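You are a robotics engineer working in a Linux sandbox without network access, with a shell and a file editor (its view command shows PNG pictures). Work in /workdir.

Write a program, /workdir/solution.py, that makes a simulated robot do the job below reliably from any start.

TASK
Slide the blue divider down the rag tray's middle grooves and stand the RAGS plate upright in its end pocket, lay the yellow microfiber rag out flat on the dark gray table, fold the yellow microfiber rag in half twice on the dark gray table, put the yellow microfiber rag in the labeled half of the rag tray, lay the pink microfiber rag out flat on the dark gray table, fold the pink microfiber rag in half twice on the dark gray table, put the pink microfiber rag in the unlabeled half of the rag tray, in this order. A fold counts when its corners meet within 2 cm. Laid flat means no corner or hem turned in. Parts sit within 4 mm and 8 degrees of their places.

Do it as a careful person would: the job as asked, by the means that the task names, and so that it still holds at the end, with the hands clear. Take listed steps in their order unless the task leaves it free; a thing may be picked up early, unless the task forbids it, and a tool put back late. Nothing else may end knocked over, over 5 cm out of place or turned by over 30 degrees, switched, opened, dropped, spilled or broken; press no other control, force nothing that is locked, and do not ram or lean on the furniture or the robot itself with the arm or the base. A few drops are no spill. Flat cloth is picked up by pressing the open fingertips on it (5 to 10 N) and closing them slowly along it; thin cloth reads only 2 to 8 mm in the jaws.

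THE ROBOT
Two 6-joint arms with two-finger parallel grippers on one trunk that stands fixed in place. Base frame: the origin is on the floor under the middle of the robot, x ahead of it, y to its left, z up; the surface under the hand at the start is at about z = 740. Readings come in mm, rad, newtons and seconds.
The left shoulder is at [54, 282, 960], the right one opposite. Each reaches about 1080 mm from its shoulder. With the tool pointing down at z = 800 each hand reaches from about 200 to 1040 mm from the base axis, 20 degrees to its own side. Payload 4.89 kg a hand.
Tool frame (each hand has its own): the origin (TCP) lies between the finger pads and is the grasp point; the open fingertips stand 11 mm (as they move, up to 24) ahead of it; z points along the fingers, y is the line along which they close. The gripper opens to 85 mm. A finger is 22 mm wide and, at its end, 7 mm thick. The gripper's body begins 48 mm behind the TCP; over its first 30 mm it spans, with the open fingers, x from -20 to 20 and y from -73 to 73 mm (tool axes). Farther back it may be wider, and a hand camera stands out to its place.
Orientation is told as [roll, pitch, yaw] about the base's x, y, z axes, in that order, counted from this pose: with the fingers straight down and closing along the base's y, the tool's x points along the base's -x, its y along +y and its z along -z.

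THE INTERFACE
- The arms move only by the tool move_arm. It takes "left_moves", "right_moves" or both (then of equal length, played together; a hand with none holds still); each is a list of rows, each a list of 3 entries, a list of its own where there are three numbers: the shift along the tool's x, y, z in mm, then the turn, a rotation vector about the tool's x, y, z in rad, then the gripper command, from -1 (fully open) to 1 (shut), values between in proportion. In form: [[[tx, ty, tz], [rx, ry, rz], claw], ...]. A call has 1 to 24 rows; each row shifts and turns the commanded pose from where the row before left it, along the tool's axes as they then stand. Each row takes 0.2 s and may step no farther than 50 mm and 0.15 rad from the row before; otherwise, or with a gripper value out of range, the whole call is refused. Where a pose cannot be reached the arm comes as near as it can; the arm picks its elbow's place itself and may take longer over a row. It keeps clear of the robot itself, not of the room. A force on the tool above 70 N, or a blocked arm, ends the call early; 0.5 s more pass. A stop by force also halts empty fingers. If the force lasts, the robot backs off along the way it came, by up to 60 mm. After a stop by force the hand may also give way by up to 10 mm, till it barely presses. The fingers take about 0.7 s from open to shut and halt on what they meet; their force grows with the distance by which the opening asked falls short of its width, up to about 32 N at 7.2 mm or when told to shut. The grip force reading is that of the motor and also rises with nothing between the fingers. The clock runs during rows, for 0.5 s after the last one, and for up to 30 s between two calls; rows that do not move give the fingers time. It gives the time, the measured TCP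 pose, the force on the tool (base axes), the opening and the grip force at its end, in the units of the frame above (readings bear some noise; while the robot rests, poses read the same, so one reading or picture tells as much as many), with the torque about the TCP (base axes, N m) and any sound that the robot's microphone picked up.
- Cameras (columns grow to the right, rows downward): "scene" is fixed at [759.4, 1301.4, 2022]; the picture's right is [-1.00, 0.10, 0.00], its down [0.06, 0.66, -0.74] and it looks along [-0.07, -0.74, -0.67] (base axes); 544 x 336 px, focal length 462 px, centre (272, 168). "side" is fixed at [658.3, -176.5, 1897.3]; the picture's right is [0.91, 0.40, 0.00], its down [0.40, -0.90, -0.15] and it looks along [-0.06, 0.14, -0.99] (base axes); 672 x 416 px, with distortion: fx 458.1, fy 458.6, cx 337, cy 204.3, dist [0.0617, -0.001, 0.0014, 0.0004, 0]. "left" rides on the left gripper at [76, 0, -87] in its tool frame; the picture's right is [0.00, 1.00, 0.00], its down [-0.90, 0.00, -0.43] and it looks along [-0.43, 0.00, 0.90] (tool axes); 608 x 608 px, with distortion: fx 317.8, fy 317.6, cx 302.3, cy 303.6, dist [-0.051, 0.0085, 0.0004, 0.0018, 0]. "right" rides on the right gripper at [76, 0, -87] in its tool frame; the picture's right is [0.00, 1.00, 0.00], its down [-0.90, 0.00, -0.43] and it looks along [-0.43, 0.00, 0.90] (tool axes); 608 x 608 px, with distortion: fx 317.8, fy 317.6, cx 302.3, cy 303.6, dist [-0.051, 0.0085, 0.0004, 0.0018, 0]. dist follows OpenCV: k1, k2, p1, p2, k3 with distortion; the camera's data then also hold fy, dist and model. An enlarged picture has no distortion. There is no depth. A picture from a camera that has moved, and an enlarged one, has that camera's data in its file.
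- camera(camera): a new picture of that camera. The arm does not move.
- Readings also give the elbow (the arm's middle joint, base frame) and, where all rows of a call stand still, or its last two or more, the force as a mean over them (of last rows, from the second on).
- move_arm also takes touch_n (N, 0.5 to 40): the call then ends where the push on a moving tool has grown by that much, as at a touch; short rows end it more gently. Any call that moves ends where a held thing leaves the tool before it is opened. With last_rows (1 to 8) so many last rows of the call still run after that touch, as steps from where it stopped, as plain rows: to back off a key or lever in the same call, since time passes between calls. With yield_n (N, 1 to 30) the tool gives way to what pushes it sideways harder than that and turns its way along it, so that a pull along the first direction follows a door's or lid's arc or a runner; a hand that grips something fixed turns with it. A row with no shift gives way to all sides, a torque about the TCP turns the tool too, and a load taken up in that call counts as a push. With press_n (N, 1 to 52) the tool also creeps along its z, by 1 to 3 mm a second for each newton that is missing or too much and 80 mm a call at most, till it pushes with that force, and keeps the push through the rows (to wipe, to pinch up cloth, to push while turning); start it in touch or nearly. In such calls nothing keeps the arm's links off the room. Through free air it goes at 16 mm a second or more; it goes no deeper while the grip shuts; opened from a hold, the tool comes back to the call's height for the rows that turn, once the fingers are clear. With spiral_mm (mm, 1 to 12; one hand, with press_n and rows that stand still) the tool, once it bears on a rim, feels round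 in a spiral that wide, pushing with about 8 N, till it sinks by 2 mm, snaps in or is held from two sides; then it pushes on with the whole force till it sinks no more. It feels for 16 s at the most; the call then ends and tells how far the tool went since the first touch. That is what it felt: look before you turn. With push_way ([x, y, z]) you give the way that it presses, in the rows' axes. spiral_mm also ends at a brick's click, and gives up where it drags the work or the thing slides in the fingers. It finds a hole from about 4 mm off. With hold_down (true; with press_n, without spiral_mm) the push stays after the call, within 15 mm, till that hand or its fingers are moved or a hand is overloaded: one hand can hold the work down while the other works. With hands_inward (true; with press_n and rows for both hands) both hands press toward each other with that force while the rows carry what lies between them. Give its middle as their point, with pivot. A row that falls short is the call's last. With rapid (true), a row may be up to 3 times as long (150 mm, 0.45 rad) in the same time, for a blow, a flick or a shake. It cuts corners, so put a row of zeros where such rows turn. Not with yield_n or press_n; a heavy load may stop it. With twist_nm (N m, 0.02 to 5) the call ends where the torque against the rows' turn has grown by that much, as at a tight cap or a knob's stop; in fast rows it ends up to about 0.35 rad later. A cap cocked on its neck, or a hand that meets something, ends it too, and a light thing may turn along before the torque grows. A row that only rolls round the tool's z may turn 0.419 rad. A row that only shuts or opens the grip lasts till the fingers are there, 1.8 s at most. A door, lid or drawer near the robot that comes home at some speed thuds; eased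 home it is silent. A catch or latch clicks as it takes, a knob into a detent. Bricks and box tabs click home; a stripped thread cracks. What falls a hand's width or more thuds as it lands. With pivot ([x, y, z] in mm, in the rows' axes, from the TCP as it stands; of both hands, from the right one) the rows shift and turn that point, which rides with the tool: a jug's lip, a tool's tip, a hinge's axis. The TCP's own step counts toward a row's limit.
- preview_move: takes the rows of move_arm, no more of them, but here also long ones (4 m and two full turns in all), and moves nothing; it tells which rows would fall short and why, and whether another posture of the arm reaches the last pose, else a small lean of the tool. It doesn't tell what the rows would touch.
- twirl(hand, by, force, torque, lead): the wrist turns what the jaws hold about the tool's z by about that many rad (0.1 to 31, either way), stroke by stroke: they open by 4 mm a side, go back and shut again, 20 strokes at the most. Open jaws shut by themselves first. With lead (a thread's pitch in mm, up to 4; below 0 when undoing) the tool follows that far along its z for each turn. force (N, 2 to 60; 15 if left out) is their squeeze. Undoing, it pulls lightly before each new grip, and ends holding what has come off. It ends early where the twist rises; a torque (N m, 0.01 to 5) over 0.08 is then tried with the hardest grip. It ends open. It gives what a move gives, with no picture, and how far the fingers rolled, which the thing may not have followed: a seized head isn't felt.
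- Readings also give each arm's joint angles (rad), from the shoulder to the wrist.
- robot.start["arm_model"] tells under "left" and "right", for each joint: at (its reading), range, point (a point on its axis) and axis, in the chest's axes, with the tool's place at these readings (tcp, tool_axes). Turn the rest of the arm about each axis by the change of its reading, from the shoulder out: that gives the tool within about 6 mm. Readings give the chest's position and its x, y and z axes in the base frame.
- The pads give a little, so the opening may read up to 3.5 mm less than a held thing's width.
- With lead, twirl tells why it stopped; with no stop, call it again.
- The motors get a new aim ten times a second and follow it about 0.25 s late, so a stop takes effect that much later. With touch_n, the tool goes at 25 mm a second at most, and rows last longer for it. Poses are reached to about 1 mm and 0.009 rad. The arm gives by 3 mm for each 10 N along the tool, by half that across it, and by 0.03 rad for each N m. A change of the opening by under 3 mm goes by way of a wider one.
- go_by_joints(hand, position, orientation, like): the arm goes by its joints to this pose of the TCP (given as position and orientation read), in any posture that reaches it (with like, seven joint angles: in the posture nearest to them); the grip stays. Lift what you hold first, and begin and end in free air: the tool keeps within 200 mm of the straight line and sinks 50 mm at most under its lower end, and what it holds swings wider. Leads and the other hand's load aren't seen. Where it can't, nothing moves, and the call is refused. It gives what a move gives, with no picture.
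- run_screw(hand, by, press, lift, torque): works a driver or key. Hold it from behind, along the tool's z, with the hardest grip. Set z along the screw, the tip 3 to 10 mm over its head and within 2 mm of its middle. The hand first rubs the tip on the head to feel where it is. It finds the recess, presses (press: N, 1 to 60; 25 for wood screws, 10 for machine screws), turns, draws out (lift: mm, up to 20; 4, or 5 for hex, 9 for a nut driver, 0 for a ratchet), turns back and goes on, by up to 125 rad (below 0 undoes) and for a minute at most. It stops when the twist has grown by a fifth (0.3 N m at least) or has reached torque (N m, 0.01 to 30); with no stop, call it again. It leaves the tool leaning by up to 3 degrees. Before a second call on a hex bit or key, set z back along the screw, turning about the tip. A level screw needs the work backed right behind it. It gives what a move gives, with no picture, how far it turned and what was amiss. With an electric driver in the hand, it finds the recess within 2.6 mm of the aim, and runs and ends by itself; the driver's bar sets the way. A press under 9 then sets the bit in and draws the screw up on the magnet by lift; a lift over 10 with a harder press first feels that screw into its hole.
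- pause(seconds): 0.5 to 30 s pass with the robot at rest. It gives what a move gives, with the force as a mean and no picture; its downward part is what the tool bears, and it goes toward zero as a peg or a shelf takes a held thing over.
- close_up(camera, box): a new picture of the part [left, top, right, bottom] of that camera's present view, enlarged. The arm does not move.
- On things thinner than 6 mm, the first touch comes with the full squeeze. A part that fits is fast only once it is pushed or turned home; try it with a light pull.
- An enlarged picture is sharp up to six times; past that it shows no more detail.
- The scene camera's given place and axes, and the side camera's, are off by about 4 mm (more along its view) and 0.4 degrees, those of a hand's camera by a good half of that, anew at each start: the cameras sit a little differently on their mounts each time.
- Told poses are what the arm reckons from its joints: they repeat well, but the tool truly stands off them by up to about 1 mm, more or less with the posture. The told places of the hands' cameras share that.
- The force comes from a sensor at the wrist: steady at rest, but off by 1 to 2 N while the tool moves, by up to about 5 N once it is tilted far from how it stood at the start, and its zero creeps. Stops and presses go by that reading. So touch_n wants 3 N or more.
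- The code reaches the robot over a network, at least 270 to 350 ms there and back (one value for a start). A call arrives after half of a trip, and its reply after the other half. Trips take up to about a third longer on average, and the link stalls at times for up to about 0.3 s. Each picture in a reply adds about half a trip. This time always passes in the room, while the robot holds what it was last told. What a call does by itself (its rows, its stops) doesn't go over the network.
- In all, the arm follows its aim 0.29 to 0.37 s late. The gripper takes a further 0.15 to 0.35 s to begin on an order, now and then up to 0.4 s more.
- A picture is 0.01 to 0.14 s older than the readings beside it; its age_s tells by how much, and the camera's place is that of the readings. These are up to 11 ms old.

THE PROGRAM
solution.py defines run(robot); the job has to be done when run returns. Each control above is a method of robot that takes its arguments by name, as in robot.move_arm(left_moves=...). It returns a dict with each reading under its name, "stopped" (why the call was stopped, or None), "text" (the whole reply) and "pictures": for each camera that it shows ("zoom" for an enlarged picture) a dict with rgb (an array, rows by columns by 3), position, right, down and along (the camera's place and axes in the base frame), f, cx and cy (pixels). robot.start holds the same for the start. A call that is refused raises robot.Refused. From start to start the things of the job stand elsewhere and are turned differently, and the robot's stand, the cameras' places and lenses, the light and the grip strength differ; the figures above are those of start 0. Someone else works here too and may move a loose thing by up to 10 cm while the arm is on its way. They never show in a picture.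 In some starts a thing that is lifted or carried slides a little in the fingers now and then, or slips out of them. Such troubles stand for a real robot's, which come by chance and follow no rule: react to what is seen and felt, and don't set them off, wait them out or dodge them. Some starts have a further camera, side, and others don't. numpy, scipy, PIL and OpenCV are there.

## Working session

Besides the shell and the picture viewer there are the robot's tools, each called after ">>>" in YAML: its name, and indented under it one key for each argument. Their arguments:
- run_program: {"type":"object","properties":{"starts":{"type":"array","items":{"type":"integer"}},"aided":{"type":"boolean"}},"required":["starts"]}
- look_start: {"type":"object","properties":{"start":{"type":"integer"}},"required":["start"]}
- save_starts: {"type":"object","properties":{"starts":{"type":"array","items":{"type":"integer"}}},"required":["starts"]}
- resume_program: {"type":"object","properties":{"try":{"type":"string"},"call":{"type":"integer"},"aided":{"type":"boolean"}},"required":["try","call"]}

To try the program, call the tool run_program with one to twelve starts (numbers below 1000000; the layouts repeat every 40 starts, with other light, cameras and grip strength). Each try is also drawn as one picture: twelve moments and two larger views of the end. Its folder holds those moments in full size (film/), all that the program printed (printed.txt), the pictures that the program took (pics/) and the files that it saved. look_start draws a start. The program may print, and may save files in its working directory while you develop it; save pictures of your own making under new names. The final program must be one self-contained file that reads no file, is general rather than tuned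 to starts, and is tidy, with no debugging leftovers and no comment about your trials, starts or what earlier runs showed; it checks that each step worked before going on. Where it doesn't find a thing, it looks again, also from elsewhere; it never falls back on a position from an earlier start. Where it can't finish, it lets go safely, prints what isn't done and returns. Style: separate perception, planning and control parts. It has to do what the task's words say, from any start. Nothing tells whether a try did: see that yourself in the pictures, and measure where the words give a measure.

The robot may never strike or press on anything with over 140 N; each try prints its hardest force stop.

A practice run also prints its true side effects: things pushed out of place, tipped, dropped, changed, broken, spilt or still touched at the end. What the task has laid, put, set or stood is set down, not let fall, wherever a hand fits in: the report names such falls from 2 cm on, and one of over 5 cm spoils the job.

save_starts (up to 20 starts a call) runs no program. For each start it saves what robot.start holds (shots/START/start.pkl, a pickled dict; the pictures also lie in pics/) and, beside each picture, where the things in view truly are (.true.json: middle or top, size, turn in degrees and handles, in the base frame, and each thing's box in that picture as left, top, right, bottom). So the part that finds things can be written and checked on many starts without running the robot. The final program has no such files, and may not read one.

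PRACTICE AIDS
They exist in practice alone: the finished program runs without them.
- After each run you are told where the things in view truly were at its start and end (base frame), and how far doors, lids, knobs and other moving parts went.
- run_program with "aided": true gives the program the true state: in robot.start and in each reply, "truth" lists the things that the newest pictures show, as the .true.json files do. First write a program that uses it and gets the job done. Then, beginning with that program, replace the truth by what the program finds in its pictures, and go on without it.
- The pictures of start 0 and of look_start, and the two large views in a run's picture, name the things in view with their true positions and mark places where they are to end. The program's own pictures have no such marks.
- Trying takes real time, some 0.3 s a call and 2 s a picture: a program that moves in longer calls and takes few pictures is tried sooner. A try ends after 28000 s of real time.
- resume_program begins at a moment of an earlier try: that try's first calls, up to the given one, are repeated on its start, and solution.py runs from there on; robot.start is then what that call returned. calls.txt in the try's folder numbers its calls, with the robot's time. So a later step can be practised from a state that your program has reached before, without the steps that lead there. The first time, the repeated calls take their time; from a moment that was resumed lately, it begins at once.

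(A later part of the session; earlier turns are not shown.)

View /workdir/v/a.png

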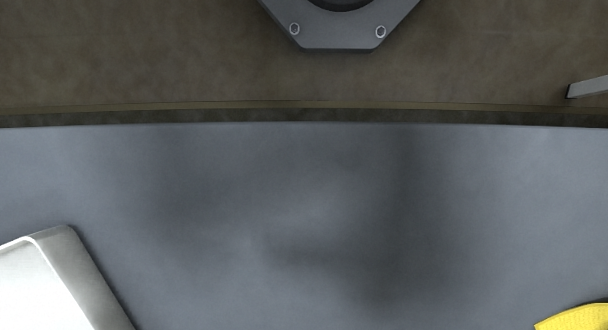

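```bash
cd /workdir; ls; wc -l src/*.py dev/*.py; cat src/a_base.py src/b1_pictures.py
```

```text
build.py
dev
mont.py
pics
runs
shots
solution.py
src
start0
summ.py
tmp
v
   175 src/a_base.py
    88 src/b1_pictures.py
   152 src/b2_rags.py
   194 src/b3_blocks.py
   148 src/c_kin.py
   106 src/d0_part_plan.py
   119 src/d1_cloth_plan.py
    71 src/d2_fold_plan.py
   119 src/e1_arms.py
   118 src/e2_scene.py
   145 src/f0_part_ctl.py
   223 src/f1_cloth_ctl.py
    51 dev/devlog.py
   136 dev/exp.py
    23 dev/fake.py
    20 dev/head.py
    14 dev/hv.py
     4 dev/jm.py
   136 dev/lib.py
    15 dev/lint.py
     9 dev/rows.py
     4 dev/t1.py
    13 dev/t_a.py
     9 dev/t_b.py
    36 dev/t_c.py
    37 dev/t_d.py
    33 dev/t_f.py
    58 dev/t_fold.py
    38 dev/t_k.py
    24 dev/t_p2.py
    25 dev/t_pr.py
    28 dev/t_r.py
    16 dev/tv.py
  2387 total
"""Fits the rag tray's divider and plate, then flattens, folds and stows two rags.

Parts of this file: geometry, perception, planning, control, the job.
Lengths are in mm, angles in rad and forces in N, all in the robot's base frame.
"""
import copy
import itertools
import re
from typing import Callable, NamedTuple

import cv2
import numpy as np
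from scipy import ndimage, optimize
from scipy.spatial.transform import Rotation

TABLE_Z = 740.0
HANDS = ("left", "right")
SIDE = {"left": 1, "right": -1}


class Trouble(Exception):
    """A step did not go as planned."""


# ---------------------------------------------------------------- geometry

UP = np.array([0.0, 0.0, 1.0])
AHEAD = np.array([1.0, 0.0])
LEFT = np.array([0.0, 1.0])
UPRIGHT = np.zeros(2)
TOOL_DOWN = np.diag([-1.0, 1.0, -1.0])


def norm(v):
    return np.linalg.norm(v, axis=-1)


def unit(v):
    v = np.asarray(v, float)
    return v / np.maximum(norm(v), 1e-9)[..., None]


def across(v):
    """The level vector v, turned by a quarter turn to the left."""
    return np.stack([-v[..., 1], v[..., 0]], -1)


def heading(v):
    return np.arctan2(v[..., 1], v[..., 0])


def direction(angle):
    return np.stack([np.cos(angle), np.sin(angle)], -1)


def wrap(angle):
    return (angle + np.pi) % (2 * np.pi) - np.pi


def at_height(xy, z):
    xy = np.asarray(xy, float)[..., :2]
    return np.concatenate([xy, np.broadcast_to(z, xy.shape[:-1])[..., None]], -1)


def turn(rotation_vector):
    return cv2.Rodrigues(np.asarray(rotation_vector, float))[0]


def rectangle(middle, angle, length, width):
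    along = direction(angle)
    signs = np.array([[1, 1], [-1, 1], [-1, -1], [1, -1]]) / 2
    return middle[:2] + signs @ np.array([along * length, across(along) * width])


def turned(v, angle):
    return v * np.cos(angle) + across(v) * np.sin(angle)


def hull(points):
    return cv2.convexHull(np.asarray(points, np.float32))[:, 0].astype(float)


def gap_between(first, second):
    """The widest straight gap between two convex polygons; below zero where they overlap."""
    normals = unit(across(np.vstack([np.roll(p, 1, 0) - p for p in (first, second)])))
    a, b = first @ normals.T, second @ normals.T
    return np.maximum(b.min(0) - a.max(0), a.min(0) - b.max(0)).max()


class Block(NamedTuple):
    """A box that stands on the table, with its length along `angle`."""
    middle: np.ndarray
    angle: float
    size: np.ndarray

    @property
    def outline(self):
        return rectangle(self.middle, self.angle, *self.size[:2])

    def reversed(self):
        return self._replace(angle=wrap(self.angle + np.pi))

    def facing(self, angle):
        """The same box, with the end that points nearer to this angle as its front end."""
        return self if np.cos(self.angle - angle) > 0 else self.reversed()

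    def shifted(self, by):
        return self._replace(middle=self.middle + by)

    def world(self, points):
        """Points given along, across and above the box's middle on the table, in the base frame."""
        points = np.asarray(points, float)
        return at_height(self.middle + turned(points[..., :2], self.angle), TABLE_Z + points[..., 2])

    def distance(self, points):
        local = at_height(abs(turned(points[..., :2] - self.middle, -self.angle)), points[..., 2] - TABLE_Z)
        return norm(np.maximum(local - self.size * [0.5, 0.5, 1], 0))


def tip_reach(opening):
    """How far the fingertips stand ahead of the TCP at this opening."""
    return np.sqrt(57.3 ** 2 - (opening / 2 - 5.5) ** 2) - 32.8


class Pose(NamedTuple):
    """A hand's pose: turned by yaw, then with its wrist leant toward `lean` by that vector's length."""
    point: np.ndarray
    yaw: float = 0.0
    lean: np.ndarray = UPRIGHT
    opening: float = 85.0
    rows: int = 1

    @property
    def axes(self):
        return turn(at_height(across(self.lean), 0)) @ turn(UP * self.yaw) @ TOOL_DOWN

    @property
    def tips(self):
        return self.point + self.axes[:, 2] * tip_reach(self.opening)

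    def but(self, **changes):
        return self._replace(**{"rows": 1, **changes})

    def raised(self, by):
        return self.but(point=self.point + UP * by)

    def above(self, z):
        return self.raised(max(0.0, z - self.point[2]))

    def toward(self, other, share):
        return Pose(*(a + (b - a) * share for a, b in zip(self[:4], other[:4])))


def yaw_and_lean(axes):
    lean = -unit(axes[:2, 2]) * np.arctan2(norm(axes[:2, 2]), -axes[2, 2])
    return heading((turn(at_height(across(lean), 0)).T @ axes @ TOOL_DOWN)[:, 0]), lean


def tipped(yaw, lean, more):
    """Yaw and lean of a hand that is leant once more."""
    new_yaw, new_lean = yaw_and_lean(turn(at_height(across(more), 0)) @ Pose(None, yaw, lean).axes)
    return yaw + wrap(new_yaw - yaw), new_lean


def tips_at(xy, height, yaw, lean=UPRIGHT, opening=0.0, rows=1):
    """The pose with the fingertips' middle over xy and their lowest edge at this height over the table."""
    axes = Pose(None, yaw, lean).axes
    sag = 11 * abs(axes[2, 0]) + (opening / 2 + 7) * abs(axes[2, 1])
    point = at_height(xy, TABLE_Z + height + sag) - axes[:, 2] * tip_reach(opening)
    return Pose(point, yaw, lean, opening, rows)


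def closing_along(way):
    """The yaw at which the fingers close along this way; half a turn more does so too."""
    return heading(way) - np.pi / 2


# ---------------------------------------------------------------- perception: pictures

class Picture:
    """A picture with its camera's model."""

    def __init__(self, data):
        self.rgb = np.ascontiguousarray(data["rgb"])
        self.eye = np.array(data["position"], float)
        self.axes = unit([data["right"], data["down"], data["along"]])
        self.focal = np.array([data["f"], data.get("fy", data["f"])], float)
        self.centre = np.array([data["cx"], data["cy"]], float)
        self.dist = np.array(data.get("dist", np.zeros(5)), float)
        self.size = np.array(self.rgb.shape[1::-1])

    def corrected(self, fix):
        """The picture with its camera shifted (mm) and turned (rad) along its own axes."""
        other = copy.copy(self)
        other.eye, other.axes = self.eye + fix[:3] @ self.axes, turn(fix[3:]) @ self.axes
        return other

    def _distorted(self, flat):
        k1, k2, p1, p2, k3 = self.dist
        x, y = flat[..., 0], flat[..., 1]
        r = np.minimum(x * x + y * y, 3)
        gain = 1 + r * (k1 + r * (k2 + r * k3))
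        return np.stack([x * gain + 2 * p1 * x * y + p2 * (r + 2 * x * x),
                         y * gain + p1 * (r + 2 * y * y) + 2 * p2 * x * y], -1)

    def pixels(self, points):
        seen = (np.asarray(points, float) - self.eye) @ self.axes.T
        return self.centre + self.focal * self._distorted(seen[..., :2] / np.maximum(seen[..., 2:], 1e-3))

    def rays(self, pixels):
        flat = wanted = (np.asarray(pixels, float) - self.centre) / self.focal
        for _ in range(6):
            flat = flat + wanted - self._distorted(flat)
        return at_height(flat, 1.0) @ self.axes

    def on_level(self, pixels, z):
        rays = self.rays(pixels)
        return self.eye[:2] + rays[..., :2] * ((z - self.eye[2]) / rays[..., 2:])

    def shows(self, points):
        pixels = self.pixels(points)
        return ((pixels > 3) & (pixels < self.size - 4)).all(-1)

    def colours(self, points, image=None):
        pixels = self.pixels(points).astype(np.float32)
        return cv2.remap(self.rgb if image is None else image, pixels[..., 0], pixels[..., 1], cv2.INTER_LINEAR)

    def box_round(self, points):
        pixels = self.pixels(points)
        half = min(np.ptp(pixels, axis=0).max(), self.size.min()) / 2
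        middle = np.clip((pixels.min(0) + pixels.max(0)) / 2, half, self.size - half)
        return [*(middle - half), *(middle + half)]


class TopView:
    """A picture redrawn as a map of one level, with +x up and +y to the left."""

    def __init__(self, picture, middle, half, z=TABLE_Z + 2, grain=1.0):
        self.middle, self.grain = np.array(middle[:2], float), grain
        self.half = np.ceil(np.broadcast_to(half, 2) / grain)
        rows, columns = np.mgrid[:2 * self.half[0], :2 * self.half[1]]
        self.points = self.world(np.stack([columns, rows], -1))
        self.rgb = picture.colours(at_height(self.points, z))
        self.shown = picture.shows(at_height(self.points, z))

    def world(self, pixels):
        return self.middle - (np.asarray(pixels, float)[..., ::-1] - self.half) * self.grain

    def pixel(self, points):
        return (self.half - (np.asarray(points, float)[..., :2] - self.middle) / self.grain)[..., ::-1]


def colour_mask(rgb, colour):
    r, g, b = np.moveaxis(cv2.GaussianBlur(rgb, (0, 0), 0.7).astype(np.float32) + 4, -1, 0)
    if colour == "yellow":
        return (b < 0.56 * g) & (g > 0.78 * r) & (g < 1.2 * r) & (g > 30)
    return (g < 0.78 * r) & (b > 1.02 * g) & (r > 40)


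def largest_outline(mask):
    closed = cv2.morphologyEx(mask.astype(np.uint8), cv2.MORPH_CLOSE, np.ones((3, 3)))
    contours, _ = cv2.findContours(closed, cv2.RETR_EXTERNAL, cv2.CHAIN_APPROX_NONE)
    return max(contours, key=cv2.contourArea)[:, 0] if contours else None
```

```bash
cd /workdir; cat src/b2_rags.py src/b3_blocks.py
```

```text
# ---------------------------------------------------------------- perception: rags

RAG_SIDE = 294.0


class Corner(NamedTuple):
    """A point of a rag's outline; trust tells how much it looks like one of the rag's own corners."""
    index: int
    point: np.ndarray
    trust: float


class Side(NamedTuple):
    """The outline from one corner to another, with the cloth on its left."""
    first: Corner
    second: Corner
    points: np.ndarray
    hem: float

    @property
    def chord(self):
        return self.second.point - self.first.point

    @property
    def outward(self):
        return -across(unit(self.chord))

    @property
    def inward(self):
        """At each end, the way into the cloth along the rag's diagonal."""
        return (turned(unit(self.points[30] - self.points[6]), np.pi / 4),
                turned(unit(self.points[-30] - self.points[-6]), -np.pi / 4))

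    @property
    def bulge(self):
        return abs((self.points - self.first.point) @ across(unit(self.chord))).max()

    @property
    def trust(self):
        return self.first.trust + self.second.trust + 1.5 * self.hem - abs(len(self.points) - RAG_SIDE + 15) / 110


def evenly_spaced(outline):
    """A closed outline, smoothed, turning left, with a point for each mm."""
    outline = ndimage.gaussian_filter1d(outline, 2, axis=0, mode="wrap")
    if cv2.contourArea(outline.astype(np.float32), True) < 0:
        outline = outline[::-1]
    run = np.cumsum(norm(outline - np.roll(outline, 1, 0)))
    return np.stack([np.interp(np.arange(run[-1]), run, outline[:, i], period=run[-1]) for i in (0, 1)], -1)


def fit_line(points):
    """The line (a, b, c) with a x + b y + c = 0 through most of the points."""
    dx, dy, x, y = cv2.fitLine(np.asarray(points, np.float32), cv2.DIST_L1, 0, 0.01, 0.01).ravel()
    return np.array([-dy, dx, dy * x - dx * y], float)


def side_lengths(corners):
    return norm(np.roll(corners, -1, 0) - corners)


def rag_outline(picture, colour, middle, half, grain):
    top = TopView(picture, middle, half, grain=grain)
    pixels = largest_outline(colour_mask(top.rgb, colour))
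    if pixels is None or cv2.contourArea(pixels) * grain ** 2 < 4000:
        return None
    return evenly_spaced(top.world(pixels))


class RagView:
    """A rag as a hand's camera sees it from above."""

    def __init__(self, picture, colour, middle):
        self.picture, self.colour = picture, colour
        self.outline = rag_outline(picture, colour, middle, 300, 0.5)
        if self.outline is None:
            raise Trouble(f"the {colour} rag is not in view")
        self.area = cv2.contourArea(self.outline.astype(np.float32))
        self.middle = (self.outline.min(0) + self.outline.max(0)) / 2
        moments = cv2.moments(self.outline.astype(np.float32))
        self.centroid = np.array([moments["m10"], moments["m01"]]) / moments["m00"]
        self.hem = self._hem()

    def _hem(self):
        """For each point of the outline, how clearly the hem, which is of a richer colour, runs along it (0 to 1)."""
        inward = across(unit(np.roll(self.outline, -3, 0) - np.roll(self.outline, 3, 0)))

        def paleness(depths):
            colours = self.picture.colours(at_height(self.outline + inward * depths[:, None, None], TABLE_Z + 2))
            colours = ndimage.gaussian_filter1d(colours.mean(0) + 1.0, 3, axis=0, mode="wrap")
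            return np.log(colours.min(1) / colours.max(1))

        return np.clip((paleness(np.arange(6.5, 13, 0.5)) - paleness(np.arange(2, 4, 0.5)) - 0.01) / 0.05, 0, 1)

    def stretch(self, first, last):
        return np.arange(first, last) % len(self.outline)

    def corners(self):
        before, after = self.outline - np.roll(self.outline, 13, 0), np.roll(self.outline, -13, 0) - self.outline
        bend = wrap(heading(after) - heading(before))
        found = []
        for i in np.flatnonzero((bend == ndimage.maximum_filter1d(bend, 25, mode="wrap")) & (bend > 0.6)):
            arms = self.stretch(i - 27, i - 4)[::-1], self.stretch(i + 5, i + 28)
            ways = [unit(self.outline[arm[-4]] - self.outline[arm[0]]) for arm in arms]
            angle = np.arccos(ways[0] @ ways[1])
            sharp = np.clip((bend[i] / (np.pi - angle) - 0.7) / 0.2, 0, 1)
            square = np.exp(-((angle - np.pi / 2) / 0.45) ** 2)
            hems = [self.hem[arm].mean() for arm in arms]
            trust = square * (0.5 + 0.5 * sharp) * (0.2 + 0.3 * max(hems) + 0.5 * min(hems))
            found.append(Corner(i, self.outline[i], trust))
        return found

    def sides(self):
        """Stretches of the outline from corner to corner, those most like a side of the rag first."""
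        found = []
        for a, b in itertools.permutations(self.corners(), 2):
            between = self.stretch(a.index, a.index + (b.index - a.index) % len(self.outline))
            if 140 < len(between) < 380 and norm(a.point - b.point) > 110:
                found.append(Side(a, b, self.outline[between], self.hem[between].mean()))
        return sorted(found, key=lambda side: -side.trust)

    def frame(self, way=-AHEAD):
        """Where the outline's four sides meet: near right, far right, far left, near left, as seen from this way."""
        corners = cv2.boxPoints(cv2.minAreaRect(self.outline.astype(np.float32))).astype(float)
        for _ in range(2):
            lines = []
            for a, b in zip(np.roll(corners, 1, 0), corners):
                along = unit(b - a)
                share = (self.outline - a) @ along / norm(b - a)
                near = (abs(share - 0.5) < 0.35) & (abs((self.outline - a) @ across(along)) < 40)
                lines.append(fit_line(self.outline[near] if near.sum() > 20 else [a, b]))
            meets = np.cross(lines, np.roll(lines, -1, 0))
            if abs(meets[:, 2]).min() > 0.5:
                corners = meets[:, :2] / meets[:, 2:]
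        corners = corners[np.argsort(heading(corners - corners.mean(0)))]
        return np.roll(corners, -np.argmax(corners @ turned(way, np.pi / 4)), 0)

    def missing(self, corners):
        """How far the outline stays from each of these corners."""
        return norm(self.outline - corners[:, None]).min(1)

    def is_square(self):
        """Whether the rag shows its whole square with its hem, but perhaps for the corners."""
        return (side_lengths(self.frame()).min() > 0.95 * RAG_SIDE and self.area > 0.92 * RAG_SIDE ** 2
                and self.hem.mean() > 0.8)

    def is_flat(self):
        frame = self.frame()  #dev
        dev.note('flat?', side_lengths(frame), self.missing(frame), round(self.area / RAG_SIDE ** 2, 3), round(self.hem.mean(), 2))  #dev
        return self.is_square() and self.area > 0.97 * RAG_SIDE ** 2 and self.missing(self.frame()).max() < 8


# ---------------------------------------------------------------- perception: table, tray, holder and parts

TABLE_SIZE = np.array([600.0, 1230.0])
TRAY_SIZE = np.array([384.0, 196.0, 48.5])
HOLDER_SIZE = np.array([210.0, 75.0, 28.0])
CAMERA_DOUBT = np.array([2.5, 2.5, 2.5, 0.005, 0.005, 0.005])


class Table(NamedTuple):
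    front: float
    left: float
    half = TABLE_SIZE / 2

    @property
    def back(self):
        return self.front + TABLE_SIZE[0]

    @property
    def middle(self):
        return np.array([self.front, self.left]) + self.half * [1, -1]

    @property
    def wall(self):
        return Block(np.array([self.back + 110, self.middle[1]]), 0.0, np.array([200.0, 4000.0, 2000.0]))


def brightness(rgb):
    return rgb.astype(np.float32).mean(-1)


def darkness(rgb):
    return -brightness(rgb)


def coldness(rgb):
    return rgb[..., 2].astype(np.float32) - rgb[..., 0]


def woodiness(rgb):
    rags = cv2.dilate((colour_mask(rgb, "yellow") | colour_mask(rgb, "pink")).astype(np.uint8), np.ones((5, 5)))
    return np.clip(-coldness(rgb), 0, None) * (1 - rags)


class Part(NamedTuple):
    """A flat part: where it stands in the holder, where it goes along the tray, and how deep it is gripped."""
    name: str
    length: float
    thickness: float
    feature: Callable
    in_holder: float
    in_tray: float
    seat_top: float
    grip: float

    def upright(self, middle, angle, top):
        return Block(middle[:2], angle, np.array([self.length, self.thickness, top]))

    def standing(self, holder):
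        return self.upright(holder.world([0, self.in_holder, 0]), holder.angle, 64.0)

    def seated(self, tray):
        return self.upright(tray.world([self.in_tray, 0, 0]), tray.angle - np.pi / 2, self.seat_top)


PART_HEIGHT = 58.0
DIVIDER = Part("divider", 188.0, 4.0, coldness, -22.0, 0.0, 61.0, 28.0)
PLATE = Part("plate", 70.0, 5.0, darkness, 22.0, 195.2, 69.0, 23.0)


def table_edge(picture, outward, span, along):
    """How far along `outward`, within the span, the colour changes most all along this stretch of the table's plane."""
    places = np.arange(*span, 0.5)
    points = at_height(np.outer(places, outward)[:, None] + np.outer(np.linspace(*along, 60), abs(across(outward))), TABLE_Z)
    colours = picture.colours(points, picture.rgb.astype(np.float32))
    change = ndimage.gaussian_filter1d(colours, 3, axis=0, order=1) / (ndimage.gaussian_filter1d(colours, 3, axis=0) + 10)
    shown = ndimage.minimum_filter1d(picture.shows(points), 25, axis=0)
    at, steepness = steepest_drops(norm(np.median(change * shown[..., None], axis=1))[None].cumsum(1) * -1, 0.5)
    if steepness[0] < 0.02:
        raise Trouble("the table's edge is not in view")
    return span[0] + 0.5 * at[0]


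def search_block(picture, feature, size, middle, half):
    """Where a top of this size stands out most from its ground, and what share of its outline shows there."""
    grain = 3.0
    top = TopView(picture, middle, half, TABLE_Z + size[2], grain)
    image = cv2.GaussianBlur(feature(top.rgb), (0, 0), 1.0)
    slope = -np.stack(np.gradient(image), -1) * cv2.erode(top.shown.astype(np.uint8), np.ones((7, 7)))[..., None]
    slope = (slope / np.hypot(norm(slope), 6)[..., None]).astype(np.float32)
    radius = int(norm(size[:2]) / 2 / grain) + 2
    best = (-1.0, None)
    for angle in np.arange(0, np.pi, 2 * grain / size[0]):
        kernel = np.zeros((2 * radius + 1, 2 * radius + 1, 2), np.float32)
        corners = rectangle(np.zeros(2), angle, *size[:2]) / grain
        for a, b in zip(np.roll(corners, 1, 0), corners):
            rows, columns = np.round(radius - np.linspace(a, b, int(norm(b - a)))).astype(int).T
            kernel[rows, columns] = across(unit(b - a))
        score = sum(cv2.filter2D(slope[..., i], -1, kernel[..., i], borderType=cv2.BORDER_CONSTANT) for i in (0, 1))
        at = np.unravel_index(score.argmax(), score.shape)
        if score[at] / norm(kernel).sum() > best[0]:
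            best = score[at] / norm(kernel).sum(), Block(top.points[at], angle, size)
    return best[::-1]


class Edges(NamedTuple):
    """Pixels on the edges of a block's top, with the side (0 to 3, in quarter turns) that each belongs to."""
    picture: Picture
    pixels: np.ndarray
    sides: np.ndarray

    def offsets(self, block, fix=np.zeros(6)):
        """How far outside the block's outline these edges lie."""
        points = self.picture.corrected(fix).on_level(self.pixels, TABLE_Z + block.size[2]) - block.middle
        return (points * direction(block.angle + self.sides * np.pi / 2)).sum(-1) - block.size[self.sides % 2] / 2


def steepest_drops(profiles, smoothing):
    """For each profile, where it falls most steeply, in steps, and how steeply."""
    drop = -ndimage.gaussian_filter1d(profiles, smoothing, axis=1, order=1, mode="nearest")
    at = drop[:, 1:-1].argmax(1) + 1
    before, peak, after = (drop[np.arange(len(at)), at + i] for i in (-1, 0, 1))
    inner = peak > np.maximum(drop[:, 0], drop[:, -1])
    return at + 0.5 * (after - before) / np.maximum(2 * peak - before - after, 1e-6) * inner, peak * inner


def find_edges(picture, feature, block, reach):
    """The top's edges within this reach of where they are expected, on the sides whose faces the camera can't see."""
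    image, z = feature(picture.rgb), TABLE_Z + block.size[2]
    step = 0.4 * (picture.eye[2] - z) / picture.focal[0]
    offsets = np.arange(-reach, reach, step)
    shares = np.linspace(-1, 1, 50)
    pixels, sides = [np.zeros((0, 2))], [np.zeros(0, int)]
    for side in range(4):
        outward, half = direction(block.angle + side * np.pi / 2), block.size[side % 2] / 2
        if (picture.eye[:2] - block.middle) @ outward > half + 1:
            continue
        extent = block.size[1 - side % 2] / 2
        line = block.middle + outward * half + np.outer(shares * (extent - min(12, extent * 0.6)), across(outward))
        points = at_height(line[:, None] + np.outer(offsets, outward), z)
        at, drop = steepest_drops(picture.colours(points, image), 2.0)
        good = picture.shows(points).all(1) & (drop > max(1.2, 0.3 * np.percentile(drop, 75)))
        if block.size is TRAY_SIZE and side % 2 == 0 and reach > 4:
            good &= abs(shares) > 0.48
        pixels.append(picture.pixels(at_height(line + np.outer(at * step - reach, outward), z))[good])
        sides.append(np.full(good.sum(), side))
    return Edges(picture, np.vstack(pixels), np.hstack(sides))


def fit_edges(views, block, doubt=CAMERA_DOUBT * 1e-3):
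    """The block's place and the camera's fix, within its doubt, that suit the edges of all views best."""
    def placed(x):
        return Block(block.middle + x[:2], block.angle + x[2] / 100, block.size)

    def misfit(x):
        return np.hstack([*(edges.offsets(placed(x), x[3:] * doubt) for edges in views), 0.3 * x[3:], 0.01 * x[:3]])

    x = optimize.least_squares(misfit, np.zeros(9), loss="soft_l1", f_scale=0.25).x
    return placed(x), x[3:] * doubt


def measure_block(picture, feature, block, tolerance=1.5):
    """The block's exact place, from a rough one; None unless its edges show both along and across."""
    for reach in (9, 9, 3):
        edges = find_edges(picture, feature, block, reach)
        block, _ = fit_edges([edges], block)
    agree = edges.sides[abs(edges.offsets(block)) < tolerance]
    return block if min((agree % 2 == 0).sum(), (agree % 2 == 1).sum()) >= 12 else None


def camera_fix(pictures, tray):
    """How the camera truly sits on the hand, from views of the tray all round; and by how much they still disagree."""
    fix = np.zeros(6)
    for reach in (9, 3):
        views = [find_edges(picture.corrected(fix), brightness, tray, reach)._replace(picture=picture) for picture in pictures]
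        tray, fix = fit_edges(views, tray, CAMERA_DOUBT)
    misfit = max(np.median(abs(edges.offsets(tray, fix))) if len(edges.sides) > 30 else np.inf for edges in views)
    return fix, tray, misfit


def pocket_contrast(picture, tray):
    """How much the pocket's frame stands out from the table at the end of the tray that its angle points to."""
    def level(spans):
        points = [[[u, v, 30] for span in spans for v in np.linspace(*span, 10)] for u in np.arange(199, 201.6, 0.5)]
        return np.median(brightness(picture.colours(tray.world(points))), axis=1) + 5

    return np.log(level([(-34, 34)]) / level([(-62, -48), (48, 62)])).max()


def divider_contrast(picture, holder):
    """How much bluer than the rest it is where the divider would stand in the holder."""
    points = [[[u, v, 62] for u in (-80, -70, -60, -50, 50, 60, 70, 80)] for v in np.arange(-30, -14, 0.5)]
    return np.median(coldness(picture.colours(holder.world(points))), axis=1).max()
```

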